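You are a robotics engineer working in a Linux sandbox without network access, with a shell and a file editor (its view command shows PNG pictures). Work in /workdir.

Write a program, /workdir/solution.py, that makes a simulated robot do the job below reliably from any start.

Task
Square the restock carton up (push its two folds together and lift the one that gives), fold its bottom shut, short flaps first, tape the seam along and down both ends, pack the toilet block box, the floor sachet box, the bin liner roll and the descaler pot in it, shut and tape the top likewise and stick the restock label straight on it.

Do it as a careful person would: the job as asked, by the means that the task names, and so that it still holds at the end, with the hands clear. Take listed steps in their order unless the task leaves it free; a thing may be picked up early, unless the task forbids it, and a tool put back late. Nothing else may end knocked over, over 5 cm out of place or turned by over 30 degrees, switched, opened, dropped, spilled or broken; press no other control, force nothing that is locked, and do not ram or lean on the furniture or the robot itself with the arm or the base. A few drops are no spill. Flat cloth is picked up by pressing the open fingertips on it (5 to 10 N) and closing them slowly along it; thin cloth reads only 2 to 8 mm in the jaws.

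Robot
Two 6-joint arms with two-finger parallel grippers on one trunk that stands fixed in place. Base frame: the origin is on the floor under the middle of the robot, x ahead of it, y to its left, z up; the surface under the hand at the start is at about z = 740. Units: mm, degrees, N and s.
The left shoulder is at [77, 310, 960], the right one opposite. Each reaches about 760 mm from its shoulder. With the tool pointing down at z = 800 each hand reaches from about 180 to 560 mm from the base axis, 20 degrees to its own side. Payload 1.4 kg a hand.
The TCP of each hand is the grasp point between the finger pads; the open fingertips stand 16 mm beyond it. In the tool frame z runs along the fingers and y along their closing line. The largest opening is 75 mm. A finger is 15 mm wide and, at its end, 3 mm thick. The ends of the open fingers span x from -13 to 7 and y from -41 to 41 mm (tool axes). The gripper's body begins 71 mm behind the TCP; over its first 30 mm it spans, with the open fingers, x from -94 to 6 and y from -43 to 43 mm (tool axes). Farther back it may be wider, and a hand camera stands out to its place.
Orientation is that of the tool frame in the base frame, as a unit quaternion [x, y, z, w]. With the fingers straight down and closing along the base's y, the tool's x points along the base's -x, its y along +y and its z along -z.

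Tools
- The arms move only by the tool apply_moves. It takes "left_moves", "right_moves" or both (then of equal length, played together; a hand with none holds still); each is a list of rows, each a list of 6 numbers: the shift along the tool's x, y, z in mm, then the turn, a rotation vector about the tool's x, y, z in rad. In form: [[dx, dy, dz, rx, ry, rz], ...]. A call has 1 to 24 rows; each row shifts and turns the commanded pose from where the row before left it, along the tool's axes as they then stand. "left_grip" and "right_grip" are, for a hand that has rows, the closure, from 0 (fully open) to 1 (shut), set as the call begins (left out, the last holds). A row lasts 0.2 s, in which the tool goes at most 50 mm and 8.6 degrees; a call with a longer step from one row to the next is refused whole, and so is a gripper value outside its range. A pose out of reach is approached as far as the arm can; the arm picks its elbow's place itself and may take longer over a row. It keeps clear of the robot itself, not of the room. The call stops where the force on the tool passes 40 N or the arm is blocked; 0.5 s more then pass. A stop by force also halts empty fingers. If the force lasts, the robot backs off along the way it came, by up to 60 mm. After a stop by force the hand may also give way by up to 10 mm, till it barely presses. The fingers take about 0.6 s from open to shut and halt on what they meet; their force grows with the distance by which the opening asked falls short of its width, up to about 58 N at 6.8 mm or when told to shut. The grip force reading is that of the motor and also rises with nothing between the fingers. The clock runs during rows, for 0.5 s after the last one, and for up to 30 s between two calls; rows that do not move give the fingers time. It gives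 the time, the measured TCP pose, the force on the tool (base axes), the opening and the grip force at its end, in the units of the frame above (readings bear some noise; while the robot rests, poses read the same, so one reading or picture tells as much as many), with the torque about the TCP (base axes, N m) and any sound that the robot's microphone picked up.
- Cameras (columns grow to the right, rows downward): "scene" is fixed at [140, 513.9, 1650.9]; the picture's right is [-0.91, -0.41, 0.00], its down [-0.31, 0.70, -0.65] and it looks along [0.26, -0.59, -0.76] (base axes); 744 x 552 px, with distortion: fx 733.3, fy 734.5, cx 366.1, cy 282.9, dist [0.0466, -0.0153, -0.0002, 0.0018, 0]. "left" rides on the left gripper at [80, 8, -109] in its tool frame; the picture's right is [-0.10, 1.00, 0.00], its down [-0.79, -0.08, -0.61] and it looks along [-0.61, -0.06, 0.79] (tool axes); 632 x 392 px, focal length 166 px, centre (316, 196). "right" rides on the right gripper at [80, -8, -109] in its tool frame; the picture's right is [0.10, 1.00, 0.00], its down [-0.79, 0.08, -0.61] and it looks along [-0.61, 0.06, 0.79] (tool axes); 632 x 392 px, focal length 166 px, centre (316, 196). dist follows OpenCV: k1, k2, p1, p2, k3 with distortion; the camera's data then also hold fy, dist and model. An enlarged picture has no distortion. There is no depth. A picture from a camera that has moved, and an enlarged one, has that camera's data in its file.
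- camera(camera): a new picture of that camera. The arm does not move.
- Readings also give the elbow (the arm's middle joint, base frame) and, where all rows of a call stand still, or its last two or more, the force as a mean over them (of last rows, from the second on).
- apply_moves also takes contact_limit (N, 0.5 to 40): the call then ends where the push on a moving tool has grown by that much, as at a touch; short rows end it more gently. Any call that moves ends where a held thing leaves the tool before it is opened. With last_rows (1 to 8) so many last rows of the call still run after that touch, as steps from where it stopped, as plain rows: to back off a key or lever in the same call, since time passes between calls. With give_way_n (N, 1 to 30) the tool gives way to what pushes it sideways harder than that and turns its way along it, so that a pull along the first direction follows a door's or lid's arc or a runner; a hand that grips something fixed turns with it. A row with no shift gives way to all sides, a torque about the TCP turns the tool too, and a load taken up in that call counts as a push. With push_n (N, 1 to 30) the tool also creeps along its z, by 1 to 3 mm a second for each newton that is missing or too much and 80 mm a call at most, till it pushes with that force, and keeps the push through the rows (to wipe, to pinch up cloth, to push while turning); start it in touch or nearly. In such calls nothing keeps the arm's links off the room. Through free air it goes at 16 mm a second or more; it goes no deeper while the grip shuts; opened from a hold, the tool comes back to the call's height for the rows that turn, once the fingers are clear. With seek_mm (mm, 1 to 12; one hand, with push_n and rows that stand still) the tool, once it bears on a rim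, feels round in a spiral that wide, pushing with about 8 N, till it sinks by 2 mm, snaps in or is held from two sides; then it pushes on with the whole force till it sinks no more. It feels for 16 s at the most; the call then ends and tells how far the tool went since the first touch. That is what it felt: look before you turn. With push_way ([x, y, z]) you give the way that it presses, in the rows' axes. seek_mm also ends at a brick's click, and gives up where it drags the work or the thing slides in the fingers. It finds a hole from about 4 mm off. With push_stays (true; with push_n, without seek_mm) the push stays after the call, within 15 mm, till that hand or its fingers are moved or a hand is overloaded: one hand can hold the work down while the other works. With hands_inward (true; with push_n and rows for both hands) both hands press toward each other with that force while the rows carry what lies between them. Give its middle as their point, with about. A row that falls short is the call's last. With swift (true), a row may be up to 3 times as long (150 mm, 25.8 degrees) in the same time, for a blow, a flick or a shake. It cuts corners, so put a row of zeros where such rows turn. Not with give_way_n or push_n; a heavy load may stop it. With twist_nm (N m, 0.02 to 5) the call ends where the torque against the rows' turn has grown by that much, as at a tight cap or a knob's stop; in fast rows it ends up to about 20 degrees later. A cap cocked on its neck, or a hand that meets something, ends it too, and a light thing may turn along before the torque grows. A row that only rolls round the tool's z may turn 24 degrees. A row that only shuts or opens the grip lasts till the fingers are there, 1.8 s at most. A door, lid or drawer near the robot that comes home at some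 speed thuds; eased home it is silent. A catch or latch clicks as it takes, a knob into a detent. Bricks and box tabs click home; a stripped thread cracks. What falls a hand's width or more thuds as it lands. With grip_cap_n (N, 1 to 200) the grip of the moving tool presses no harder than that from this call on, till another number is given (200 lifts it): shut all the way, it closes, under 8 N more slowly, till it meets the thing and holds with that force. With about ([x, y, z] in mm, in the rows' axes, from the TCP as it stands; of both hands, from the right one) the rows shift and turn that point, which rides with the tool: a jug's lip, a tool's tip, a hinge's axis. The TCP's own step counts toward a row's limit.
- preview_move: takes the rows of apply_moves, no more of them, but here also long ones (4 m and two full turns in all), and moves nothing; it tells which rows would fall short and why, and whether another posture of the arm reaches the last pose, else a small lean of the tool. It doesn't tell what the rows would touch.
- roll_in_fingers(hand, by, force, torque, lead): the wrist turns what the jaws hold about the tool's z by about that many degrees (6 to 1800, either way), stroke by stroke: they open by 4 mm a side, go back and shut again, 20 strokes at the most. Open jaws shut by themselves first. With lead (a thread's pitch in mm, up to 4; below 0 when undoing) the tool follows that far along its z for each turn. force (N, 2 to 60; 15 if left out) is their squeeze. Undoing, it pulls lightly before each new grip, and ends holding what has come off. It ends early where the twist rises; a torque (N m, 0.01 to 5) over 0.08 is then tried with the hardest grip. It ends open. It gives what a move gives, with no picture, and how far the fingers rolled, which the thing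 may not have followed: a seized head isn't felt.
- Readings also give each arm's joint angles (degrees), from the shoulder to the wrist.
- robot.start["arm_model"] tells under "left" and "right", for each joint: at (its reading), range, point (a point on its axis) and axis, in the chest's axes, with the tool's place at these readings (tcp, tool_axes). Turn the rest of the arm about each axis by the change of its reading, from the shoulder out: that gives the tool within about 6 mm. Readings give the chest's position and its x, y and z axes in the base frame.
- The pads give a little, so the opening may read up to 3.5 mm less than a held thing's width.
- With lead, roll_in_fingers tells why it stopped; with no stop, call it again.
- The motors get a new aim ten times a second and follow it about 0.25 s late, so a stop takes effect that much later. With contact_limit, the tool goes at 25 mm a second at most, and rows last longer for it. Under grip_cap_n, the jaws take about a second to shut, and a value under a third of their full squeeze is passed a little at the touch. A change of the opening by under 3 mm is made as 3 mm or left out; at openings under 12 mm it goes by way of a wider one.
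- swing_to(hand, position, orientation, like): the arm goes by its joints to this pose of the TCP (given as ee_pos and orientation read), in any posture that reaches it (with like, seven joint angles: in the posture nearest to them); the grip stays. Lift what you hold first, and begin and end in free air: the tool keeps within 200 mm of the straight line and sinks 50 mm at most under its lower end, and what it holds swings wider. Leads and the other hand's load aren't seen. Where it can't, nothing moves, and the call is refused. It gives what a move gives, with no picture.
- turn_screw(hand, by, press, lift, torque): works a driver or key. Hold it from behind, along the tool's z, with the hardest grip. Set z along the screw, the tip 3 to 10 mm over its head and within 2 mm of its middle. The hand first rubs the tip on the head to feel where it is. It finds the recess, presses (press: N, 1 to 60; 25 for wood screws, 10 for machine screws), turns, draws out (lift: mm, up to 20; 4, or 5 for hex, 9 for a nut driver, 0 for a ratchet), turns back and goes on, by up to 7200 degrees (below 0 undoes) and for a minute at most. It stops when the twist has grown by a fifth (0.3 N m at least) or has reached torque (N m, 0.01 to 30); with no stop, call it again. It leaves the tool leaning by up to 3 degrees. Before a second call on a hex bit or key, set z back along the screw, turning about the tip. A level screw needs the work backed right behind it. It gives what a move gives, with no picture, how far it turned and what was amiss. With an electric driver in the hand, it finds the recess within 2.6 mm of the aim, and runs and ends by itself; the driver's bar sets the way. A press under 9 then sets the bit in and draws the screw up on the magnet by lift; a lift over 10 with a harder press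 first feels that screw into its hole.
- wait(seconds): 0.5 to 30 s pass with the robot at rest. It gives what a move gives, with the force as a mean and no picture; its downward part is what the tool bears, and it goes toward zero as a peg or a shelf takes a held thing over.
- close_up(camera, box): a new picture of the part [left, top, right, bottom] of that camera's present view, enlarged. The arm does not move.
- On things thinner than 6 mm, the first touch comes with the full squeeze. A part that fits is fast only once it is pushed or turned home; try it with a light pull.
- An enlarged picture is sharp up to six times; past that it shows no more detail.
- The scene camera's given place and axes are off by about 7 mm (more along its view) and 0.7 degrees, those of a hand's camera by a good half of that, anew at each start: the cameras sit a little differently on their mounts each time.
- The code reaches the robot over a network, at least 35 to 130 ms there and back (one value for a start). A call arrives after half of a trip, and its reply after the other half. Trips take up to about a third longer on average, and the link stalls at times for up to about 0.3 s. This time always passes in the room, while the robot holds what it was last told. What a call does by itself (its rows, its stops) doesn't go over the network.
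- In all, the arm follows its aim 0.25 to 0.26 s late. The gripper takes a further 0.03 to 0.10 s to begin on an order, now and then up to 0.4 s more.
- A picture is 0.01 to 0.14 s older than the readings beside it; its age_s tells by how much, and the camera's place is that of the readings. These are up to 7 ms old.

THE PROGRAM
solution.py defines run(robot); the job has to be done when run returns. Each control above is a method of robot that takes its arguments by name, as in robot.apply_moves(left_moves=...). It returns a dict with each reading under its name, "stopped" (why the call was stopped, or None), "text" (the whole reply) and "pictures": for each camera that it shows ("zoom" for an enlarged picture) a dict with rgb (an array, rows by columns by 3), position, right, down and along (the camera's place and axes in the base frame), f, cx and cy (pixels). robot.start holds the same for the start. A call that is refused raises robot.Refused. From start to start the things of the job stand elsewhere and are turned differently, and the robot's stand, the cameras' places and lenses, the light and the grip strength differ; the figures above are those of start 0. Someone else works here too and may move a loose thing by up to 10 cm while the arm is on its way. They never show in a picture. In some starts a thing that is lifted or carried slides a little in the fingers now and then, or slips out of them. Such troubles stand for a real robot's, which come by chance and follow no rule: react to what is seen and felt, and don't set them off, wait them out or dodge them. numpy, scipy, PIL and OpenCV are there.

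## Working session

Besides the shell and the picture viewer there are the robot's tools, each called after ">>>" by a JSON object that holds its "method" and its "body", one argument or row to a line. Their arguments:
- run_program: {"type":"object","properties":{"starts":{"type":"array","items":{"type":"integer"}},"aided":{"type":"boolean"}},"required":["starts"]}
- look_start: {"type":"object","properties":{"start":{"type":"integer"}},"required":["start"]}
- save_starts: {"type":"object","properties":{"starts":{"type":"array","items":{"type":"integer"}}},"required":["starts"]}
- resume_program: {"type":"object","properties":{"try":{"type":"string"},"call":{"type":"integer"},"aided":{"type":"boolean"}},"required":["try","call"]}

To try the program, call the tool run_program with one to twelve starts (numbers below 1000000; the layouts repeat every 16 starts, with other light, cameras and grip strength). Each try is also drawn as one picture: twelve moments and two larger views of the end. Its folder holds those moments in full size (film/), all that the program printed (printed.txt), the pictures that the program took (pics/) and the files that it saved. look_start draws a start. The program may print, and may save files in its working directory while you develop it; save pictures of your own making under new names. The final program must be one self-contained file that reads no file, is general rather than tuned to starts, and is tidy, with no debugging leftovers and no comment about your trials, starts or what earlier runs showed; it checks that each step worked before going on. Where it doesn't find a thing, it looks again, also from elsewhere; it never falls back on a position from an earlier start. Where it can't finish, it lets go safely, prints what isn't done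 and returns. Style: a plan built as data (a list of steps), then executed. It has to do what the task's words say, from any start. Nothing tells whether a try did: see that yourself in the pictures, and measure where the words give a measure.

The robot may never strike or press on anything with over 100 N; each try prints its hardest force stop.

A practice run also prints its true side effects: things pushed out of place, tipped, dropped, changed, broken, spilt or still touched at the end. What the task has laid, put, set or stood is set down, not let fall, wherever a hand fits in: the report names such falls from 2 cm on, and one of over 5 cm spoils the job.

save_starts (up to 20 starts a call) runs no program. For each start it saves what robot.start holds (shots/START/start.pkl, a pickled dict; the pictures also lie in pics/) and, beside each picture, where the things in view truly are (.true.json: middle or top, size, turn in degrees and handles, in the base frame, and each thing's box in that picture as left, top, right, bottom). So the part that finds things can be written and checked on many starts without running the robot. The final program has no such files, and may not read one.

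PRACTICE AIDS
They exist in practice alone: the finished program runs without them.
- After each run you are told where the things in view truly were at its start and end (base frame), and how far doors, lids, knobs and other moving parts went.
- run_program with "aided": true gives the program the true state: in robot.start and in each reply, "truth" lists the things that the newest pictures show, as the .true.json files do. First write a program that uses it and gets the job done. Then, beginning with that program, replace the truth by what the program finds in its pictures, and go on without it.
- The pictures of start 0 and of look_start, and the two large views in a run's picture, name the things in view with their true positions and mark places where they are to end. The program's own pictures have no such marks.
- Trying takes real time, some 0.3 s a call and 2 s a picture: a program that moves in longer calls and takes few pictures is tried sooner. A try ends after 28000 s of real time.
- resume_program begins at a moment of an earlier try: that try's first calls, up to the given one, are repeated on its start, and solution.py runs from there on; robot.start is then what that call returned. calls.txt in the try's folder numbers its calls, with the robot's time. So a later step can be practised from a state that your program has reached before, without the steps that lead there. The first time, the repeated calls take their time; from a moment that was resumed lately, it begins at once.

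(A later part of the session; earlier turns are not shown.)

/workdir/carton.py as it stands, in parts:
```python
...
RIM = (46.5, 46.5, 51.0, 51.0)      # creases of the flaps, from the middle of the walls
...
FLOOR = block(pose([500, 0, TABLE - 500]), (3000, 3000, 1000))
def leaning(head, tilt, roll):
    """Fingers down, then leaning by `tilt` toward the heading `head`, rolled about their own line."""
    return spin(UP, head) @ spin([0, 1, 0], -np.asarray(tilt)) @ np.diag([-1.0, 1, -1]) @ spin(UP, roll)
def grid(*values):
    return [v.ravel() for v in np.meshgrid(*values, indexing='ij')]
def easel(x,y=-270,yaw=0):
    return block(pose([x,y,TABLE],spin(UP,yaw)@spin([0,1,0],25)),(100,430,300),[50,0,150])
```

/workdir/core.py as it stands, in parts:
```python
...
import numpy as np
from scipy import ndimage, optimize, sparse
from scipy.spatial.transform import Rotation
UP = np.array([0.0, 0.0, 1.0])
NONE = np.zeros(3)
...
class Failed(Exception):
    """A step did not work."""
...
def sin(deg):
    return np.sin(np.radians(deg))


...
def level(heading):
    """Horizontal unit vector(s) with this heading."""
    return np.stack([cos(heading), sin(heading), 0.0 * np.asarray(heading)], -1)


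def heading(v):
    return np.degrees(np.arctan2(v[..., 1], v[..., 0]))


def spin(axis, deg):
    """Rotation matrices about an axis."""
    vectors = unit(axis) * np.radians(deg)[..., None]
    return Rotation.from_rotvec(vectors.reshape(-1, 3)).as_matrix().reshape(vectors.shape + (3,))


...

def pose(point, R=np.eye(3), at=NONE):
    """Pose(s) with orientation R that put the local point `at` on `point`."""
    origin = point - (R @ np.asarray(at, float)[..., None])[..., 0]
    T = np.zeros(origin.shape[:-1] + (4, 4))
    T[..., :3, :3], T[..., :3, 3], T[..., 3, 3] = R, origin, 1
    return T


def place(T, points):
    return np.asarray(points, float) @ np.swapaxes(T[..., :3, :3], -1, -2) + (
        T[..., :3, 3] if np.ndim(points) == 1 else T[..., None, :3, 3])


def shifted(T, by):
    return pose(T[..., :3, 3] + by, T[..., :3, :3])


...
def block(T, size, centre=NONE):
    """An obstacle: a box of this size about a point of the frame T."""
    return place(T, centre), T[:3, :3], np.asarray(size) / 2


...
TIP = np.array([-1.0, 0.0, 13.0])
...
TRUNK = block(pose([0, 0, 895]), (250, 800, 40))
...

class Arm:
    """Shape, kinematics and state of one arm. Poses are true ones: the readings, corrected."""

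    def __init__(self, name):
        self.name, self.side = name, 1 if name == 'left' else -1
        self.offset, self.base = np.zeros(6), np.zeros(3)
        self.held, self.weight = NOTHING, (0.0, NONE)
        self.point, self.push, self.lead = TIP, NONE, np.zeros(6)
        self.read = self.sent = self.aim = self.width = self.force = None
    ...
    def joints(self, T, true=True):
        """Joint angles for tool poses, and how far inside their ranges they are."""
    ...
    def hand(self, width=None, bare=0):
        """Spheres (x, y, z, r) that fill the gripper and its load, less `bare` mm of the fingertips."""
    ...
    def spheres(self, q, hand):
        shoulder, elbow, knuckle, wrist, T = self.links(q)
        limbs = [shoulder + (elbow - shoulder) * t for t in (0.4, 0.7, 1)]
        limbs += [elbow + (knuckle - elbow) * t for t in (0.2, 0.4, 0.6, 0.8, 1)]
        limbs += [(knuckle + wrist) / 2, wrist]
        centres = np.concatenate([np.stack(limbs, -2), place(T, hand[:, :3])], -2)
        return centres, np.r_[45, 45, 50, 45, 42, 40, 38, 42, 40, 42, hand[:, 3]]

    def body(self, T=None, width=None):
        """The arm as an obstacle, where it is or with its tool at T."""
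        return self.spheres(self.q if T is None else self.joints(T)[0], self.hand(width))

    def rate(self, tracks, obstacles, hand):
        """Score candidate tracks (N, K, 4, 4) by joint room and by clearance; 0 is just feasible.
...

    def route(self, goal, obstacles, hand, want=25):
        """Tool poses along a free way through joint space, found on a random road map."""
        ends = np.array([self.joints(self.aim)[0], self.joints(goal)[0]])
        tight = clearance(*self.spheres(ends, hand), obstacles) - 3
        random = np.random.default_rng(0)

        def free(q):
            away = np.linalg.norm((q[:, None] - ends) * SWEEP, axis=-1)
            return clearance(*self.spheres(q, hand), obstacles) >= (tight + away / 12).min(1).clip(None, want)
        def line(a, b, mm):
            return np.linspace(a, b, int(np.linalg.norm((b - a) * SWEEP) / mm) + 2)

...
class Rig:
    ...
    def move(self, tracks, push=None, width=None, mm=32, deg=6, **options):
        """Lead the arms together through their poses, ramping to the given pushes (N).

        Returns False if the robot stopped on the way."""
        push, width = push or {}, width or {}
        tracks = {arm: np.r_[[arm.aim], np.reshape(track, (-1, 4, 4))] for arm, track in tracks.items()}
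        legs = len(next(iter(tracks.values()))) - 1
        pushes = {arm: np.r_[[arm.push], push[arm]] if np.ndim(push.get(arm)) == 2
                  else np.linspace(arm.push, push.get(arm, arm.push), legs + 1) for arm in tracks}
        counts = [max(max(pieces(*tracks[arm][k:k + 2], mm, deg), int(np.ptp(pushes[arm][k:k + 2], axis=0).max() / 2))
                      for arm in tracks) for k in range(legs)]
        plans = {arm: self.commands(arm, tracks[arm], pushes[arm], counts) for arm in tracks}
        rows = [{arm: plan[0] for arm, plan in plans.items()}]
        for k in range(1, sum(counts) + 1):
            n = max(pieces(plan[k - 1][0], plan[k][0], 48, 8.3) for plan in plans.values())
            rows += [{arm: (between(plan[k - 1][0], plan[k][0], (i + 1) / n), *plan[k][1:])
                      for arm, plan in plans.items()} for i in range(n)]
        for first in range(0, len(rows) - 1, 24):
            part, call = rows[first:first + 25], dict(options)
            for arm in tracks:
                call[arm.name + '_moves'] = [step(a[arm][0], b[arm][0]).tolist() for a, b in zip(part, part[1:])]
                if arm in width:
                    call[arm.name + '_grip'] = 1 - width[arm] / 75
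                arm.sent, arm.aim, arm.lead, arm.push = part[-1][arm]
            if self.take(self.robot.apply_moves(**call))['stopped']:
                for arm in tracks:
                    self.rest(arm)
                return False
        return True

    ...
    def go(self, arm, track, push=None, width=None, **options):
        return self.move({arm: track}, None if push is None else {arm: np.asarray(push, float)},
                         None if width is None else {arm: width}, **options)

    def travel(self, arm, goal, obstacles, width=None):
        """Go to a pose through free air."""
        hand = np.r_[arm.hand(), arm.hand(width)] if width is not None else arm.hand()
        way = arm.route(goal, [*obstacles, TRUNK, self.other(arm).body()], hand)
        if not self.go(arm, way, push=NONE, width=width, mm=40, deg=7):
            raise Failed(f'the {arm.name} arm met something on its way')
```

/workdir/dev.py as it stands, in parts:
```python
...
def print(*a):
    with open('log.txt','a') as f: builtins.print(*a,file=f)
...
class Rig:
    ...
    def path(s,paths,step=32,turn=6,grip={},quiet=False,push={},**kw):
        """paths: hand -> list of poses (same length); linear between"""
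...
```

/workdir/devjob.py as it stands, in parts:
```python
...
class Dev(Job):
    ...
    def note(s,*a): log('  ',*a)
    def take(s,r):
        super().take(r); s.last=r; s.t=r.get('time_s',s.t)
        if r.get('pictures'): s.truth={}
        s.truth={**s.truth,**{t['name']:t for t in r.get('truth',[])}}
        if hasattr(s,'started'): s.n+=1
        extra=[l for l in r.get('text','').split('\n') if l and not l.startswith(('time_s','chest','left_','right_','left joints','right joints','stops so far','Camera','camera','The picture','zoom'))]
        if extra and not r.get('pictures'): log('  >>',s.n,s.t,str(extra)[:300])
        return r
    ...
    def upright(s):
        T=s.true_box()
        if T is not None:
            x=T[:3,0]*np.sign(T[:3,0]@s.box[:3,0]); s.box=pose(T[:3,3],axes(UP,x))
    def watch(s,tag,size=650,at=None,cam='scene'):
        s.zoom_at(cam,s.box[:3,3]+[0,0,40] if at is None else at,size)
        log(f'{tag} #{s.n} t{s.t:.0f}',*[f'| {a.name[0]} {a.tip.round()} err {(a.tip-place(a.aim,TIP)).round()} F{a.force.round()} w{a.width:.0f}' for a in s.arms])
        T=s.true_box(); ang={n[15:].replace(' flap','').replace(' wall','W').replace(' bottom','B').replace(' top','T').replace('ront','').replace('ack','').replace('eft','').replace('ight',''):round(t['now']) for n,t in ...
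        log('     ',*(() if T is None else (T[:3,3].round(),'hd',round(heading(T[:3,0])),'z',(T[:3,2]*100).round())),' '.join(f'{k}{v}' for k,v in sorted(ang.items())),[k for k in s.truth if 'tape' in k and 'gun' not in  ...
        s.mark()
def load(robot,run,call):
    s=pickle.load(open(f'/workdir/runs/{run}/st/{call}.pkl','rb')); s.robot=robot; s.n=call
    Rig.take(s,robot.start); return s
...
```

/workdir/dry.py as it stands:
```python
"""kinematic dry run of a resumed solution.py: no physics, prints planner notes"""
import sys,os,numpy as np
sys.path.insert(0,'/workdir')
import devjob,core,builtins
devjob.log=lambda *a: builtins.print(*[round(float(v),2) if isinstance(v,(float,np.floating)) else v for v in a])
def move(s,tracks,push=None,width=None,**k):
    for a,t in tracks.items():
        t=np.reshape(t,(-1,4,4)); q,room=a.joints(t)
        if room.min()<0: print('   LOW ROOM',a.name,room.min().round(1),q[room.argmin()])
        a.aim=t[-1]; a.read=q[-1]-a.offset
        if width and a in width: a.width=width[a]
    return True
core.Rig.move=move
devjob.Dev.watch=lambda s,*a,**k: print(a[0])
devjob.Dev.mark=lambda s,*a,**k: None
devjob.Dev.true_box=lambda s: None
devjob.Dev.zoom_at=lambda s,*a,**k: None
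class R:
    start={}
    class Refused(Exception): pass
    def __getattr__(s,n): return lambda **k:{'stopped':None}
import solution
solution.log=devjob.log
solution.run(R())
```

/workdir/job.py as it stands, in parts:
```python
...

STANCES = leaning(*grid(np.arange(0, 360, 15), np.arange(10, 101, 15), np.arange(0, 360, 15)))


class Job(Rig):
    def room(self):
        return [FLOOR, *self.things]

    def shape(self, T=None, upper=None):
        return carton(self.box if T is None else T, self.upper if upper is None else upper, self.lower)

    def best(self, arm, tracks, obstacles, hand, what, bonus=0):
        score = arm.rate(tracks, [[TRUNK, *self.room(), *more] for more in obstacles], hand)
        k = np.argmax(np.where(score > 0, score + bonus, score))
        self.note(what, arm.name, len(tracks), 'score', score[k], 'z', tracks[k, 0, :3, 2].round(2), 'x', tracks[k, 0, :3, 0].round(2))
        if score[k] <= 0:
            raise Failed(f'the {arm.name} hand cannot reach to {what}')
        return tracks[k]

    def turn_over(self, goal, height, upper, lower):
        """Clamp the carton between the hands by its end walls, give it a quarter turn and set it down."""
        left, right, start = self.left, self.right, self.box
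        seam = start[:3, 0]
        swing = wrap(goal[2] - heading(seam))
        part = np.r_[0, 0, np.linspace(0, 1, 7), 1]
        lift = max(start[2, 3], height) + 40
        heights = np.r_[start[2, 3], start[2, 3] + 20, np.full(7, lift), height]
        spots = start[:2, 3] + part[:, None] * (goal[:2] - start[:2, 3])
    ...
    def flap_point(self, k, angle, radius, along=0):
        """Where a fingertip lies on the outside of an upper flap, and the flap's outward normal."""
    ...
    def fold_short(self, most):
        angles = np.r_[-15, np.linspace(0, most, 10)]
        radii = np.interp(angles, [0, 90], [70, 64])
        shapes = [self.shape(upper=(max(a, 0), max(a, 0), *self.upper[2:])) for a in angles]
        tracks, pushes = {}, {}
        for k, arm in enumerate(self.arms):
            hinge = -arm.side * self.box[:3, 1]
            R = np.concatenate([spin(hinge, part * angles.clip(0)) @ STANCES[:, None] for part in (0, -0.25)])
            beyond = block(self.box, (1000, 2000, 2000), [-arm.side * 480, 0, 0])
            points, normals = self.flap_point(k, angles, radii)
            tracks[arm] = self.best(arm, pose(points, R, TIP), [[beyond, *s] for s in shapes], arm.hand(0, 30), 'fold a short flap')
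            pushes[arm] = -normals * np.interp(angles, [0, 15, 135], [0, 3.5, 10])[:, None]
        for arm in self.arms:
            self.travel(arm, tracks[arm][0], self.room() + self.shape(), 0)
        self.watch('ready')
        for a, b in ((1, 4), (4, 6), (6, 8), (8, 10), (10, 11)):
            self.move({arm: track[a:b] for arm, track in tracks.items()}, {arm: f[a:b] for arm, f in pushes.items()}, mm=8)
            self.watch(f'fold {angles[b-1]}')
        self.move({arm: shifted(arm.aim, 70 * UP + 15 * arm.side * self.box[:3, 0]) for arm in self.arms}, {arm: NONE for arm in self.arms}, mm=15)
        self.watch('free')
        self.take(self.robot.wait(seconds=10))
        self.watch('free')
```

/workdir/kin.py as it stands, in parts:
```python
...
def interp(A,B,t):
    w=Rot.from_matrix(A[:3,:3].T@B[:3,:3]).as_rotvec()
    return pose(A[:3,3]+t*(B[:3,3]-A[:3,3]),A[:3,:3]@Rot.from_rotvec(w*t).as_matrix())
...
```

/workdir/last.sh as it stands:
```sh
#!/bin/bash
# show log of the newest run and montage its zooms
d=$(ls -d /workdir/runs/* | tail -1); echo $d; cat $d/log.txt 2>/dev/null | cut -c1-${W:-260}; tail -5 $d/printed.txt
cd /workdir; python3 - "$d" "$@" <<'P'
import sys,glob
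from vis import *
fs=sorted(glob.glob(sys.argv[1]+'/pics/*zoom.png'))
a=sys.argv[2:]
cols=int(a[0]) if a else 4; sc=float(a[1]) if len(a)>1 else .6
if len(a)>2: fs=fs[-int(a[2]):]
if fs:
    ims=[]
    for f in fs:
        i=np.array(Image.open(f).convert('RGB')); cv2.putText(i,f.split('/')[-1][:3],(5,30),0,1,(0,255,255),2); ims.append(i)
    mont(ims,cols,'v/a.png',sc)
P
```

```bash
cd /workdir; ./last.sh 4 .55 8
```

```text
/workdir/runs/029_start0
   fold a short flap left 8064 score 0.23 z [ 0.3 -0.3 -0.9] x [-0.9  0.2 -0.4]
   fold a short flap right 8064 score 0.18 z [ 0.2  0.4 -0.9] x [-0.8 -0.4 -0.4]
ready #83 t142 | l [412.  10. 989.] err [-0. -0. -0.] F[-4.  3. -2.] w0 | r [ 447. -273.  985.] err [ 0.  1. -4.] F[ 4.  0. -0.] w0
      [ 413. -140.  876.] hd 95 z [   0.    0. -100.] bB1 bW104 fB0 lB0 lT0 lW76 rB1 rT0 rW76 
fold 30.0 #85 t144 | l [420. -31. 985.] err [ 1. 11.  1.] F[-5. 10. -1.] w0 | r [ 444. -230.  985.] err [ 3. -9.  1.] F[ 5. -7.  4.] w0
      [ 412. -130.  876.] hd 95 z [   0.   -0. -100.] bB-4 bW104 fB-3 lB19 lT0 lW76 rB23 rT0 rW76 
fold 60.0 #87 t146 | l [425. -51. 967.] err [ 3. 17.  7.] F[-1.  7.  8.] w0 | r [ 443. -210.  967.] err [  5. -13.   7.] F[ 5. -7. 10.] w0
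      [ 412. -136.  876.] hd 96 z [   0.    0. -100.] bB-9 bW100 fB-6 lB41 lT0 lW80 rB50 rT0 rW80 
fold 90.0 #89 t148 | l [432. -69. 926.] err [ 8.  8. -2.] F[-1.  5.  7.] w0 | r [ 436. -200.  920.] err [ -1. -12.  -7.] F[ 0. -1.  5.] w0
      [ 412. -142.  876.] hd 97 z [   0.    0. -100.] bB-3 bW92 fB-2 lB96 lT0 lW88 rB99 rT0 rW88 
fold 120.0 #91 t150 | l [436. -61. 908.] err [13.  9. 13.] F[-3. -0. 10.] w0 | r [ 430. -214.  877.] err [ -8. -20. -18.] F[0. 2. 4.] w0
      [ 416. -143.  876.] hd 97 z [  -0.   -0. -100.] bB-5 bW91 fB-1 lB116 lT0 lW89 rB137 rT0 rW89 
fold 135.0 #93 t151 | l [441. -60. 905.] err [19.  1. 25.] F[ 1. -9. 13.] w0 | r [ 434. -226.  867.] err [ -5. -24. -14.] F[2. 5. 6.] w0
      [ 419. -145.  876.] hd 97 z [  -0.   -0. -100.] bB-5 bW90 fB-1 lB119 lT0 lW90 rB149 rT0 rW90 
free #95 t152 | l [419. -46. 949.] err [-0.  0. -2.] F[-4.  4. -4.] w0 | r [ 439. -219.  951.] err [-2. -1.  0.] F[-3. -0. -3.] w0
      [ 420. -142.  876.] hd 99 z [   0.   -0. -100.] bB-1 bW92 fB-1 lB65 lT0 lW88 rB79 rT0 rW88 
free #97 t163 | l [420. -46. 950.] err [ 1.  0. -0.] F[ 0. -1. -2.] w0 | r [ 439. -219.  952.] err [-1. -1.  1.] F[-0.  0. -2.] w0
      [ 420. -142.  876.] hd 99 z [   0.   -0. -100.] bB-1 bW92 fB-1 lB65 lT0 lW88 rB79 rT0 rW88 
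```

View /workdir/v/a.png

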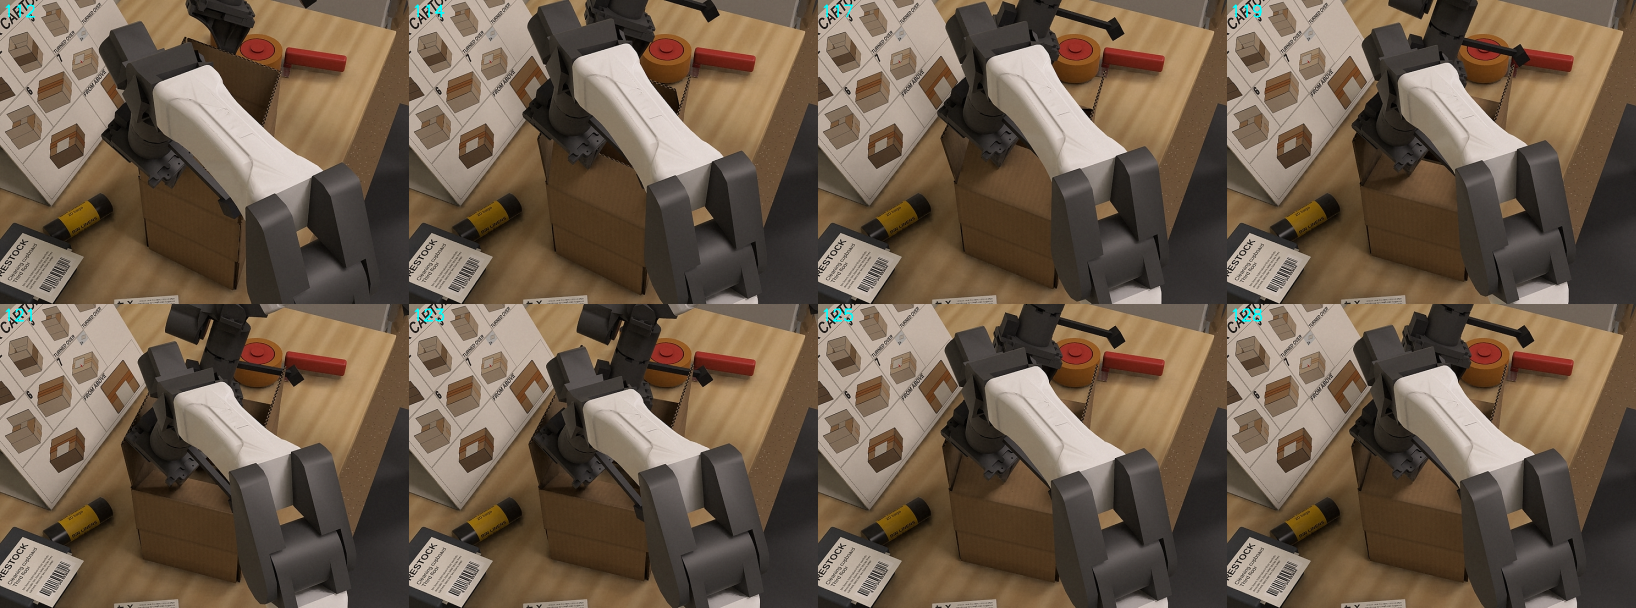

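```bash
cd /workdir; cat >> job.py <<'E'

    def fold_long(self):
        angles = np.r_[-12, np.linspace(0, 90, 7)]
        radii = np.interp(angles, [0, 90], [72, 62])
        shapes = [self.shape(upper=(90, 90, max(a, 0), max(a, 0))) for a in angles]
        tracks, pushes = {}, {}
        others = [[block(self.box @ pose(NONE, spin(UP, -30)), (1000, 2000, 2000), [-505, 0, 0])]] * len(angles)
        for k, arm in ((3, self.left), (2, self.right)):
            hinge = -arm.side * self.box[:3, 0]
            R = np.concatenate([spin(hinge, part * angles.clip(0)) @ STANCES[:, None] for part in (0, 0.25)])
            points, normals = self.flap_point(k, angles, radii, 12 * arm.side)
            tracks[arm] = self.best(arm, pose(points, R, TIP), [a + b for a, b in zip(shapes, others)], arm.hand(0, 20), 'fold a long flap')
            pushes[arm] = -normals * np.interp(angles, [0, 15, 90], [0, 3.5, 9])[:, None]
            others = [[arm.body(T, 0)] for T in tracks[arm]]
        for arm in self.arms:
            self.travel(arm, tracks[arm][0], self.room() + self.shape(), 0)
        self.watch('ready')
        for a, b in ((1, 3), (3, 4), (4, 6), (6, 8)):
            self.move({arm: track[a:b] for arm, track in tracks.items()}, {arm: f[a:b] for arm, f in pushes.items()}, mm=8)
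            self.watch(f'fold {angles[b-1]}')
E
cat > solution.py <<'E'
import sys; sys.path.insert(0,'/workdir')
from devjob import *
@guard
def run(robot):
    j=load(robot,'029_start0',97); j.upright(); j.upper=(65,79,0,0)
    j.fold_long()
E
python3 dry.py
```

```text
   fold a long flap left 8064 score -0.02 z [-0.3 -1.  -0.1] x [-0.2  0.1 -1. ]
Traceback (most recent call last):
  File "/workdir/devjob.py", line 63, in run
    try: f(robot)
         ~^^^^^^^
  File "/workdir/solution.py", line 6, in run
    j.fold_long()
    ~~~~~~~~~~~^^
  File "/workdir/job.py", line 129, in fold_long
    tracks[arm] = self.best(arm, pose(points, R, TIP), [a + b for a, b in zip(shapes, others)], arm.hand(0, 20), 'fold a long flap')
                  ~~~~~~~~~^^^^^^^^^^^^^^^^^^^^^^^^^^^^^^^^^^^^^^^^^^^^^^^^^^^^^^^^^^^^^^^^^^^^^^^^^^^^^^^^^^^^^^^^^^^^^^^^^^^^^^^^^
  File "/workdir/job.py", line 18, in best
    raise Failed(f'the {arm.name} hand cannot reach to {what}')
core.Failed: the left hand cannot reach to fold a long flap
```

```bash
cd /workdir; python3 - <<'E'
s=open('core.py').read()
s=s.replace("from scipy import ndimage, optimize, sparse","from scipy import ndimage, optimize, sparse, spatial")
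a=s.index("    def route(self")
s=s[:a]+'''    def stroke(self, points, obstacles, hand, liking=0):
        """Poses that lead the fingertip through the points, turning the hand as little as room allows."""
        tracks = pose(np.asarray(points)[:, None], STANCES, TIP)
        scores = np.array([self.rate(T[:, None], [near], hand) for T, near in zip(tracks, obstacles)])
        costs = np.where(scores > 0, 1 / scores.clip(0.02, 1.5) ** 2, 1e4 - scores) - liking
        total, back = costs[0], []
        for cost in costs[1:]:
            ways = total[NEIGHBOURS] + TURNS
            back.append(NEIGHBOURS[np.arange(len(ways)), ways.argmin(1)])
            total = ways.min(1) + cost
        picks = [total.argmin()]
        for before in back[::-1]:
            picks.insert(0, before[picks[0]])
        moments = np.arange(len(picks))
        return tracks[moments, picks], scores[moments, picks].min()

'''+s[a:]
a=s.index("class Arm:")
s=s[:a]+'''def stances(apart=12):
    """Orientations of a hand, evenly spread from pointing down to a little above level."""
    rings = [np.c_[np.linspace(0, 360, int(360 / apart * sin(tilt)) + 1, endpoint=False)[:, None] + [0, 0]] * [1, 0]
             + [0, tilt] for tilt in range(0, 100, apart)]
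    head, tilt = np.concatenate(rings).T
    return (leaning(head, tilt, 0.0)[:, None] @ spin(UP, np.arange(0, 360, apart))).reshape(-1, 3, 3)


STANCES = stances()
TURNS, NEIGHBOURS = spatial.cKDTree(STANCES.reshape(-1, 9)).query(STANCES.reshape(-1, 9), 20)
TURNS = 8 * TURNS ** 2


'''+s[a:]
a=s.index("def pose(point")
s=s[:a]+'''def leaning(head, tilt, roll):
    """Fingers down, then leaning by `tilt` toward the heading `head`, rolled about their own line."""
    return spin(UP, head) @ spin([0, -1, 0], tilt) @ np.diag([-1.0, 1, -1]) @ spin(UP, roll)


def grid(*values):
    return [v.ravel() for v in np.meshgrid(*values, indexing='ij')]


'''+s[a:]
s=s.replace('''    rings = [np.c_[np.linspace(0, 360, int(360 / apart * sin(tilt)) + 1, endpoint=False)[:, None] + [0, 0]] * [1, 0]
             + [0, tilt] for tilt in range(0, 100, apart)]
    head, tilt = np.concatenate(rings).T
''','''    head, tilt = np.transpose([(head, tilt) for tilt in range(0, 100, apart)
                               for head in np.linspace(0, 360, int(360 / apart * sin(tilt)) + 1, endpoint=False)])
''')
open('core.py','w').write(s)
s=open('carton.py').read()
a=s.index("def leaning"); b=s.index("def easel")
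open('carton.py','w').write(s[:a]+s[b:])
s=open('job.py').read()
s=s.replace("STANCES = leaning(*grid(np.arange(0, 360, 15), np.arange(10, 101, 15), np.arange(0, 360, 15)))\n","")
a=s.index("    def turn_over")
s=s[:a]+'''    def stroke(self, arm, points, obstacles, hand, what, liking=0):
        track, score = arm.stroke(points, [[TRUNK, *self.room(), *more] for more in obstacles], hand, liking)
        self.note(what, arm.name, 'score', score, *[f'{n} {track[k, :3, i].round(2)}' for k in (0, -1) for n, i in (('z', 2), ('x', 0))])
        if score <= 0:
            raise Failed(f'the {arm.name} hand cannot reach to {what}')
        return track

'''+s[a:]
s=s.replace("""            hinge = -arm.side * self.box[:3, 1]
            R = np.concatenate([spin(hinge, part * angles.clip(0)) @ STANCES[:, None] for part in (0, -0.25)])
""","").replace("""            hinge = -arm.side * self.box[:3, 0]
            R = np.concatenate([spin(hinge, part * angles.clip(0)) @ STANCES[:, None] for part in (0, 0.25)])
""","").replace("self.best(arm, pose(points, R, TIP),","self.stroke(arm, points,")
s=s.replace("((3, self.left), (2, self.right))","((2, self.left), (3, self.right))").replace("spin(UP, -30)","spin(UP, 30)")
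open('job.py','w').write(s)
E
cat > d2.py <<'E'
import dry0
from devjob import *
import devjob,time
for C in ((420,-130,876),(450,-200,876),(450,-60,876),(440,-150,793)):
  for hd in (75,90,105,120):
    j=load(dry0.R(),'029_start0',97); j.box=pose(np.array(C,float),spin(UP,hd)); j.upper=(0,0,0,0); j.lower=(0,)*4 if C[2]>800 else (90,)*4
    j.travel=lambda *a,**k:None; out=[]
    j.note=lambda *a: out.append(f'{a[1][0]}{a[3]:.2f}')
    for f in (lambda:j.fold_short(140),j.fold_long):
        try: f()
        except Failed: pass
        out.append('|')
    print(C,hd,*out)
E
sed -n '1,/__getattr__/p' dry.py | sed 's/print(a\[0\])/None/' > dry0.py; python3 dry.py; time python3 d2.py
```

```text
   fold a long flap left score 0.88 z [ 0.7 -0.2 -0.7] x [-0.7 -0.  -0.7] z [ 0.7 -0.2 -0.7] x [-0.7 -0.  -0.7]
   fold a long flap right score 0.17 z [ 0.4 -0.2 -0.9] x [-0.   1.  -0.2] z [ 0.1  0.2 -1. ] x [0.  1.  0.2]
ready
fold 15.0
fold 30.0
fold 60.0
fold 90.0
(420, -130, 876) 75 l0.32 r0.30 | l0.83 r0.20 |
(420, -130, 876) 90 l0.20 r0.20 | l0.83 r0.20 |
(420, -130, 876) 105 l0.30 r0.32 | l0.88 r0.15 |
(420, -130, 876) 120 l0.19 r-1.00 | l0.88 r0.11 |
(450, -200, 876) 75 l-0.35 | l0.83 r0.19 |
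   LOW ROOM left -7.9 [44.6 64.1 13.8 78.6 85.7 14.2]
(450, -200, 876) 90 l0.16 r0.20 | l0.88 r0.17 |
(450, -200, 876) 105 l0.30 r-1.00 | l0.86 r0.12 |
(450, -200, 876) 120 l0.19 r-1.00 | l0.77 r0.09 |
(450, -60, 876) 75 l0.32 r0.30 | l0.83 r0.16 |
(450, -60, 876) 90 l0.20 r0.20 | l0.83 r0.11 |
(450, -60, 876) 105 l0.30 r0.32 | l0.88 r0.04 |
(450, -60, 876) 120 l0.19 r-1.19 | l0.88 r-0.37 |
(440, -150, 793) 75 l0.32 r0.30 | l0.83 r0.32 |
(440, -150, 793) 90 l0.20 r0.20 | l0.83 r0.31 |
(440, -150, 793) 105 l0.30 r-0.18 | l0.88 r0.28 |
(440, -150, 793) 120 l0.19 r-1.00 | l0.88 r0.13 |
real	0m22.135s
user	0m21.607s
sys	0m0.528s
```

```bash
cd /workdir; python3 - <<'E'
s=open('job.py').read()
s=s.replace("self.shape(upper=(max(a, 0), max(a, 0), *self.upper[2:]))","self.shape(upper=(max(a, 0) + 10, max(a, 0) + 10, *self.upper[2:]))")
s=s.replace("self.shape(upper=(90, 90, max(a, 0), max(a, 0)))","self.shape(upper=(90, 90, max(a, 0) + 8, max(a, 0) + 8))")
open('job.py','w').write(s)
E
sed -i 's/for hd in (75,90,105,120)/for hd in (80,95,110)/' d2.py; python3 dry.py; time python3 d2.py
```

```text
   fold a long flap left score 1.34 z [ 0.6 -0.4 -0.7] x [ 0.5  0.9 -0.1] z [ 0.6 -0.4 -0.7] x [ 0.5  0.9 -0.1]
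   fold a long flap right score 0.37 z [ 0.1  0.7 -0.7] x [ 0.6 -0.6 -0.5] z [ 0.1  0.6 -0.8] x [ 0.5 -0.8 -0.5]
ready
fold 15.0
fold 30.0
fold 60.0
fold 90.0
(420, -130, 876) 80 l0.47 r0.65 | l1.35 r0.46 |
(420, -130, 876) 95 l0.30 r0.38 | l1.40 r0.41 |
(420, -130, 876) 110 l0.42 r-1.14 | l1.26 r0.28 |
(450, -200, 876) 80 l0.03 r0.65 | l1.35 r0.50 |
   LOW ROOM left -4.7 [45.3 63.8 13.8 78.8 85.9 14.8]
(450, -200, 876) 95 l0.30 r0.38 | l1.31 r0.31 |
(450, -200, 876) 110 l0.42 r-1.00 | l1.02 r0.32 |
(450, -60, 876) 80 l0.47 r0.65 | l1.35 r0.46 |
(450, -60, 876) 95 l0.30 r0.38 | l1.40 r0.19 |
(450, -60, 876) 110 l0.42 r0.44 | l1.43 r0.18 |
(440, -150, 793) 80 l0.47 r0.65 | l1.35 r0.62 |
(440, -150, 793) 95 l0.30 r0.38 | l1.40 r0.48 |
(440, -150, 793) 110 l0.42 r-1.07 | l1.43 r0.49 |
real	0m18.147s
user	0m17.509s
sys	0m0.532s
```

>>> {"method": "resume_program", "body": {
  "try": "029_start0",
  "call": 97,
  "aided": true
}}

```text
start 0: the program ran to its end; ended at 182 s after 12 calls; force stops 0; side effects: restock carton front bottom is still touched; picture: runs/030_start0/film.png
truly, at the start (base frame, mm): restock carton middle [420.0, -135.0, 742.0], turned -90.0 degrees; toilet block box middle [415.0, 100.0, 760.0], turned 28.0 degrees; restock carton inside top [375.0, -135.0, 828.0], turned -90.0 degrees; floor sachet box middle [458.0, 237.0, 758.0], turned 58.0 degrees; bin liner roll middle [613.0, -26.0, 758.0], turned -118.0 degrees; descaler pot middle [323.0, 236.0, 760.0], turned -176.0 degrees; restock label middle [595.0, 115.0, 815.0], turned -90.0 degrees; restock carton back bottom flap middle [326.0, -305.0, 752.0], turned to 0.0 degrees (shut 90.0, open 0.0); red tape gun middle [449.0, -571.0, 769.0], turned 10.0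 degrees; restock carton back wall middle [420.0, -305.0, 752.0], turned to 178.0 degrees (shut 90.0, open 0.0); restock carton back top flap middle [514.0, -305.0, 752.0], turned to 0.0 degrees (shut 90.0, open 0.0); restock carton front bottom flap middle [326.0, -135.0, 742.0], turned to 0.0 degrees (shut 90.0, open 0.0)
truly, at the end (base frame, mm): restock carton middle [388.0, -129.0, 876.0], turned -88.0 degrees; toilet block box middle [415.0, 100.0, 760.0], turned 28.0 degrees; restock carton inside top [474.0, -127.0, 921.0], turned -88.0 degrees; floor sachet box middle [458.0, 237.0, 758.0], turned 58.0 degrees; bin liner roll middle [615.0, -26.0, 758.0], turned -116.0 degrees; descaler pot middle [323.0, 236.0, 760.0], turned -176.0 degrees; restock label middle [595.0, 115.0, 815.0], turned -90.0 degrees; restock carton front bottom flap middle [387.0, -129.0, 970.0], turned to -1.3 degrees (shut 90.0, open 0.0); restock carton right bottom flap middle [478.0, -209.0, 932.0], turned to 78.5 degrees (shut 90.0, open 0.0); restock carton front top flap middle [387.0, -129.0, 783.0], turned to -0.7 degrees (shut 90.0, open 0.0); restock carton right wall middle [478.0, -252.0, 876.0], turned to 87.7 degrees (shut 90.0, open 0.0); restock carton left bottom flap middle [470.0, -47.0, 942.0], turned to 64.6 degrees (shut 90.0, open 0.0); restock carton back bottom flap middle [561.0, -130.0, 970.0], turned to 0.4 degrees (shut 90.0, open 0.0); restock carton left wall middle [471.0, -8.0, 876.0], turned to 87.7 degrees (shut 90.0, open 0.0); restock carton back wall middle [561.0, -130.0, 876.0], turned to 92.3 degrees (shut 90.0, open 0.0); restock carton left top flap middle [471.0, -8.0, 787.0], turned to 0.5 degrees (shut 90.0, open 0.0)
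truly, parts that move: restock carton back bottom flap turns from 90 (shut) to 0 (open) degrees: 0 at the start, -9.1 to 7 on the way, 0.4 at the end; restock carton back wall turns from 90 (shut) to 0 (open) degrees: 178 at the start, 89.6 to 178 on the way, 92.3 at the end; restock carton back top flap turns from 90 (shut) to 0 (open) degrees: 0 at the start, 0 to 1.8 on the way, 1.4 at the end; restock carton front bottom flap turns from 90 (shut) to 0 (open) degrees: 0 at the start, -6.1 to 3.8 on the way, -1.3 at the end; restock carton left bottom flap turns from 90 (shut) to 0 (open) degrees: 0 at the start, 0 to 119.4 on the way, 64.6 at the end; restock carton right bottom flap turns from 90 (shut) to 0 (open) degrees: 0 at the start, 0 to 148.8 on the way, 78.5 at the end; restock carton left wall turns from 90 (shut) to 0 (open) degrees: 79 at the start, 75.5 to 90.4 on the way, 87.7 at the end; restock carton right wall turns from 90 (shut) to 0 (open) degrees: 79 at the start, 75.5 to 90.4 on the way, 87.7 at the end
```

```bash
cd /workdir; ./last.sh 3 .6 8
```

```text
/workdir/runs/030_start0
   fold a long flap left score 1.32 z [ 0.6 -0.4 -0.7] x [ 0.5  0.9 -0.1] z [ 0.6 -0.4 -0.7] x [ 0.5  0.9 -0.1]
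   fold a long flap right score 0.32 z [ 0.2  0.3 -0.9] x [ 0.5 -0.9 -0.2] z [ 0.2  0.3 -0.9] x [ 0.1 -0.9 -0.3]
  >> 100 175.7 ['right hand out of reach, approached as far as the arm can: row 21 (row 21: the arm would meet the other arm; short by 5.0 mm and 2.0 degrees)']
ready #101 t176 | l [ 315. -148.  996.] err [-0. -1. -1.] F[ 2. -2.  1.] w0 | r [ 527. -164. 1009.] err [  1. -28.  12.] F[2. 1. 1.] w0
      [ 420. -142.  877.] hd 99 z [  -0.    0. -100.] bB-1 bT2 bW92 fB-1 fT0 lB65 lW88 rB79 rW88 
fold 15.0 #103 t178 | l [ 336. -143.  992.] err [-11.  -1.  -5.] F[-8.  6. -2.] w0 | r [ 502. -163. 1012.] err [ 10. -21.  15.] F[11.  1.  4.] w0
      [ 420. -131.  877.] hd 91 z [   0.    0. -100.] bB7 bT1 bW91 fB4 fT0 lB65 lW89 rB79 rW89 
fold 30.0 #105 t179 | l [ 371. -124.  974.] err [  7.  15. -16.] F[0. 0. 2.] w0 | r [ 454. -166.  990.] err [-23. -21.   1.] F[-5. -2. -3.] w0
      [ 467. -132.  876.] hd 93 z [  -0.   -0. -100.] bB0 bW92 fB1 fT0 lB65 lW88 rB79 rT0 rW88 
fold 60.0 #107 t180 | l [ 384. -116.  932.] err [ -4.  19. -33.] F[-2. -0.  2.] w0 | r [ 422. -167.  955.] err [-31. -19.  -9.] F[3. 1. 2.] w0
      [ 474. -130.  876.] hd 91 z [  -0.    0. -100.] bB0 bW92 fB-3 fT0 lB65 lW88 rB78 rT0 rW88 
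fold 90.0 #109 t182 | l [ 371. -107.  871.] err [-25.  27. -61.] F[ 0. -0.  2.] w0 | r [ 436. -165.  949.] err [ -9. -15.  17.] F[ 2.  0. 13.] w0
      [ 474. -129.  876.] hd 91 z [  -1.    0. -100.] bB0 bW92 fB-1 fT-1 lB65 lT0 lW88 rB78 rW88 
```

```bash
cd /workdir; python3 - <<'E'
from devjob import *
for run,n in (('030_start0',101),('025_start0',87),('025_start0',89),('029_start0',89),('029_start0',87)):
    j=pickle.load(open(f'runs/{run}/st/{n}.pkl','rb'))
    out=[]
    for true in (1,0):
        S=[]
        for a in j.arms:
            b=a.base; a.base=b*true; S.append(a.spheres(a.q if true else a.read,a.hand())); a.base=b
        d=np.linalg.norm(S[0][0][:,None]-S[1][0],axis=-1)-S[0][1][:,None]-S[1][1]; i=np.unravel_index(d.argmin(),d.shape); out+=[d.min().round(),int(i[0]),int(i[1])]
    print(run,n,out,len(S[0][1]))
E
cat > solution.py <<'E'
import sys; sys.path.insert(0,'/workdir')
from devjob import *
@guard
def run(robot):
    j=load(robot,'029_start0',97); j.upright(); j.upper=(65,79,0,0)
    up={a:a.aim for a in j.arms}
    for i,d in enumerate((45,45,45,45)):
        j.move({a:shifted(up[a],-d*UP) for a in j.arms},{a:-4*UP for a in j.arms},mm=8)
        if i==2: j.take(robot.wait(seconds=15))
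        j.watch('down')
        j.move({a:shifted(up[a],10*UP) for a in j.arms},{a:NONE for a in j.arms},mm=12); j.watch('up')
E
```

```text
030_start0 101 [np.float64(45.0), 45, 1, np.float64(26.0), 45, 1] 56
025_start0 87 [np.float64(-6.0), 45, 45, np.float64(-1.0), 45, 45] 56
025_start0 89 [np.float64(14.0), 45, 45, np.float64(19.0), 45, 45] 56
029_start0 89 [np.float64(55.0), 44, 45, np.float64(61.0), 44, 45] 56
029_start0 87 [np.float64(84.0), 44, 45, np.float64(89.0), 44, 45] 56
```

>>> {"method": "resume_program", "body": {
  "try": "029_start0",
  "call": 97,
  "aided": true
}}

```text
start 0: the program ran to its end; ended at 194 s after 17 calls; force stops 0; side effects: none; picture: runs/031_start0/film.png
truly, at the start (base frame, mm): restock carton middle [420.0, -135.0, 742.0], turned -90.0 degrees; toilet block box middle [415.0, 100.0, 760.0], turned 28.0 degrees; restock carton inside top [375.0, -135.0, 828.0], turned -90.0 degrees; floor sachet box middle [458.0, 237.0, 758.0], turned 58.0 degrees; bin liner roll middle [613.0, -26.0, 758.0], turned -118.0 degrees; descaler pot middle [323.0, 236.0, 760.0], turned -176.0 degrees; restock label middle [595.0, 115.0, 815.0], turned -90.0 degrees; restock carton back bottom flap middle [326.0, -305.0, 752.0], turned to 0.0 degrees (shut 90.0, open 0.0); red tape gun middle [449.0, -571.0, 769.0], turned 10.0 degrees; restock carton back wall middle [420.0, -305.0, 752.0], turned to 178.0 degrees (shut 90.0, open 0.0); restock carton back top flap middle [514.0, -305.0, 752.0], turned to 0.0 degrees (shut 90.0, open 0.0); restock carton front bottom flap middle [326.0, -135.0, 742.0], turned to 0.0 degrees (shut 90.0, open 0.0)
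truly, at the end (base frame, mm): restock carton middle [334.0, -153.0, 876.0], turned -80.0 degrees; toilet block box middle [415.0, 100.0, 760.0], turned 28.0 degrees; restock carton inside top [420.0, -138.0, 921.0], turned -80.0 degrees; floor sachet box middle [458.0, 237.0, 758.0], turned 58.0 degrees; bin liner roll middle [615.0, -26.0, 758.0], turned -116.0 degrees; descaler pot middle [323.0, 236.0, 760.0], turned -176.0 degrees; restock label middle [595.0, 115.0, 815.0], turned -90.0 degrees; restock carton left bottom flap middle [405.0, -61.0, 941.0], turned to 66.3 degrees (shut 90.0, open 0.0); restock carton right bottom flap middle [436.0, -219.0, 932.0], turned to 78.9 degrees (shut 90.0, open 0.0); restock carton left wall middle [399.0, -21.0, 876.0], turned to 87.7 degrees (shut 90.0, open 0.0); restock carton right wall middle [442.0, -261.0, 876.0], turned to 87.7 degrees (shut 90.0, open 0.0); restock carton back bottom flap middle [507.0, -129.0, 970.0], turned to -1.5 degrees (shut 90.0, open 0.0); restock carton front bottom flap middle [333.0, -154.0, 970.0], turned to -1.4 degrees (shut 90.0, open 0.0); restock carton back wall middle [506.0, -129.0, 876.0], turned to 92.3 degrees (shut 90.0, open 0.0); restock carton right top flap middle [442.0, -261.0, 787.0], turned to -0.0 degrees (shut 90.0, open 0.0); restock carton left top flap middle [399.0, -22.0, 787.0], turned to 0.5 degrees (shut 90.0, open 0.0)
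truly, parts that move: restock carton back bottom flap turns from 90 (shut) to 0 (open) degrees: 0 at the start, -2.2 to 0 on the way, -1.5 at the end; restock carton back wall turns from 90 (shut) to 0 (open) degrees: 178 at the start, 91.7 to 178 on the way, 92.3 at the end; restock carton back top flap turns from 90 (shut) to 0 (open) degrees: 0 at the start, 0 to 0 on the way, 0 at the end; restock carton front bottom flap turns from 90 (shut) to 0 (open) degrees: 0 at the start, -1.4 to 0 on the way, -1.4 at the end; restock carton left bottom flap turns from 90 (shut) to 0 (open) degrees: 64.8 at the start, 64.8 to 114.9 on the way, 66.3 at the end; restock carton right bottom flap turns from 90 (shut) to 0 (open) degrees: 78.9 at the start, 78.9 to 125.7 on the way, 78.9 at the end; restock carton left wall turns from 90 (shut) to 0 (open) degrees: 88.3 at the start, 87.7 to 88.3 on the way, 87.7 at the end; restock carton right wall turns from 90 (shut) to 0 (open) degrees: 88.3 at the start, 87.7 to 88.3 on the way, 87.7 at the end
```

```bash
cd /workdir; ./last.sh 3 .6 8 | cut -c1-140
```

```text
/workdir/runs/031_start0
down #99 t165 | l [426. -54. 916.] err [ 6. -8. 10.] F[-2.  2.  6.] w0 | r [ 437. -219.  901.] err [-3. -1. -4.] F[-0.  1.  3.] w0
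      [ 421. -142.  876.] hd 100 z [  -0.   -0. -100.] bB-2 bW92 fB-1 lB114 lT0 lW88 rB124 rT0 rW88 
up #101 t167 | l [420. -48. 967.] err [ 0. -2.  6.] F[ 2. -1.  1.] w0 | r [ 439. -218.  961.] err [-2. -1.  0.] F[-5.  2. -4.] w0
      [ 420. -142.  876.] hd 100 z [  -0.   -0. -100.] bB-2 bW92 fB-1 lB65 lT0 lW88 rB79 rT0 rW88 
down #103 t169 | l [424. -53. 917.] err [ 4. -6. 11.] F[ 0. -2.  7.] w0 | r [ 437. -219.  902.] err [-4. -1. -4.] F[0. 1. 3.] w0
      [ 421. -141.  876.] hd 100 z [   0.    0. -100.] bB-2 bW92 fB-1 lB114 lT0 lW88 rB124 rT0 rW88 
up #105 t170 | l [419. -47. 965.] err [-1. -1.  4.] F[-6.  6. -4.] w0 | r [ 439. -218.  960.] err [-1. -0. -1.] F[-4.  1. -4.] w0
      [ 420. -141.  876.] hd 100 z [   0.    0. -100.] bB-2 bW92 fB-1 lB66 lT0 lW88 rB79 rT0 rW88 
down #108 t188 | l [426. -53. 917.] err [ 6. -7. 11.] F[-0. -1.  8.] w0 | r [ 436. -218.  900.] err [-5. -1. -6.] F[-1.  0.  3.] w0
      [ 421. -141.  876.] hd 100 z [   0.    0. -100.] bB-2 bW92 fB-1 lB114 lT0 lW88 rB126 rT0 rW88 
up #110 t190 | l [419. -48. 967.] err [-0. -1.  7.] F[ 2. -2.  0.] w0 | r [ 438. -217.  959.] err [-2.  1. -2.] F[-1.  1. -2.] w0
      [ 420. -141.  876.] hd 100 z [   0.    0. -100.] bB-1 bW92 fB-1 lB66 lT0 lW88 rB79 rT0 rW88 
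down #112 t192 | l [425. -53. 916.] err [ 5. -6. 10.] F[-4.  3.  6.] w0 | r [ 437. -219.  900.] err [-4. -1. -6.] F[ 2. -0.  4.] w0
      [ 421. -141.  876.] hd 99 z [  -0.    0. -100.] bB-2 bW92 fB-1 lB115 lT0 lW88 rB126 rT0 rW88 
up #114 t194 | l [419. -48. 968.] err [-1. -1.  7.] F[-7.  6. -3.] w0 | r [ 440. -217.  962.] err [-1.  1.  1.] F[ 1.  1. -1.] w0
      [ 420. -141.  876.] hd 100 z [   0.    0. -100.] bB-2 bW92 fB-1 lB66 lT0 lW88 rB79 rT0 rW88 
```

```bash
cd /workdir; python3 - <<'E'
s=open('core.py').read()
s=s.replace('''        return self.spheres(self.q if T is None else self.joints(T)[0], self.hand(width))''',
'''        centres, radii = self.spheres(self.q if T is None else self.joints(T)[0], self.hand(width))
        return centres, radii + np.where(radii > 35, 30, np.minimum(radii, 15))''')
s=s.replace('''            if self.take(self.robot.apply_moves(**call))['stopped']:''','''            reply = self.take(self.robot.apply_moves(**call))
            if reply['stopped'] or 'out of reach' in reply['text']:''')
open('core.py','w').write(s)
s=open('job.py').read()
a=s.index("    def fold_long")
s=s[:a]+'''    def fold_long(self):
        left, right, box = self.left, self.right, self.box
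        seam = heading(box[:3, 0])
        head, = grid(np.arange(-20, 21, 10))
        bar = pose(place(box, [56, -22, RIM[0] - 6]), leaning(seam + head, 40, 180), TIP)
        shape = self.shape(upper=(110, 110, 0, 0))
        bar = self.best(right, shifted(bar[:, None], np.outer([55, 0], UP)), [shape] * 2, right.hand(0, 20), 'hold the short flaps', -np.abs(head) / 20)
        angles = np.r_[-12, np.linspace(0, 90, 7)]
        radii = np.interp(angles, [0, 90], [70, 60])
        force = np.interp(angles, [0, 15, 90], [0, 3, 9])[:, None]
        points, normals = self.flap_point(2, angles, radii, 50)
        head, tilt, roll = grid(np.arange(-180, -119, 10), np.arange(25, 61, 5), [0, 180])
        shapes = [self.shape(upper=(90, 90, max(a, 0) + 8, 0)) + [right.body(bar[1], 0)] * int(a <= 45) for a in angles]
        near = self.best(left, pose(points, leaning(seam + head, tilt, roll)[:, None], TIP), shapes, left.hand(0, 20), 'fold a long flap')
        self.travel(left, near[0], self.room() + self.shape(), 0)
        self.travel(right, bar[0], self.room() + self.shape(), 0)
        self.watch('ready')
        self.go(right, bar[1], push=-7 * UP, mm=8)
        self.watch('bar')
        self.go(left, near[1:5], push=-(normals * force)[1:5], mm=8)
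        self.watch('45')
        self.go(right, shifted(bar[1] @ pose(-40 * UP), 60 * UP), push=NONE, mm=12)
        self.watch('out')
        self.go(left, near[5:], push=-(normals * force)[5:], mm=8)
        self.watch('near shut')
        points, normals = self.flap_point(3, angles, radii, -35)
        shapes = [self.shape(upper=(90, 90, 90, max(a, 0) + 8)) + [left.body(left.aim, 0)] for a in angles]
        far = self.stroke(right, points, shapes, right.hand(0, 20), 'fold a long flap')
        self.travel(right, far[0], self.room() + self.shape(upper=(90, 90, 90, 0)), 0)
        self.go(right, far[1:], push=-(normals * force)[1:] * 0.7, mm=8)
        self.watch('far shut')
'''
a=s.index("        self.watch('ready')\n        for a, b in ((1, 4)"); b=s.index("    def fold_long")
s=s[:a]+'''        self.move({arm: track[1:] for arm, track in tracks.items()}, {arm: f[1:] for arm, f in pushes.items()}, mm=8)
        self.watch('short in')
        self.move({arm: shifted(arm.aim, 75 * UP + 10 * arm.side * self.box[:3, 0]) for arm in self.arms}, {arm: NONE for arm in self.arms}, mm=15)
        self.upper = (68, 68, 0, 0)
        self.watch('free')

'''+s[b:]
s=s.replace("np.interp(angles, [0, 15, 135], [0, 3.5, 10])","np.interp(angles, [0, 15, 60, 100], [0, 3.5, 7, 5])")
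open('job.py','w').write(s)
s=open('dry.py').read().replace("{'stopped':None}","{'stopped':None,'text':''}"); open('dry.py','w').write(s)
E
cat > solution.py <<'E'
import sys; sys.path.insert(0,'/workdir')
from devjob import *
@guard
def run(robot):
    j=load(robot,'029_start0',97); j.upright(); j.upper=(65,79,0,0)
    j.travel(j.right,pose([380,-380,1020],leaning(40,30,0),TIP),j.room()+j.shape())
    j.fold_long()
E
python3 dry.py
```

```text
   hold the short flaps right 5 score 0.39 z [-0.1  0.6 -0.8] x [-0.1  0.8  0.6]
   fold a long flap left 112 score 1.1 z [ 0.7 -0.5 -0.6] x [-0.5  0.3 -0.8]
ready
bar
45
out
near shut
   fold a long flap right score 0.25 z [ 0.2  0.3 -0.9] x [ 0.5 -0.9 -0.2] z [ 0.1  0.6 -0.8] x [ 0.3 -0.8 -0.5]
far shut
```

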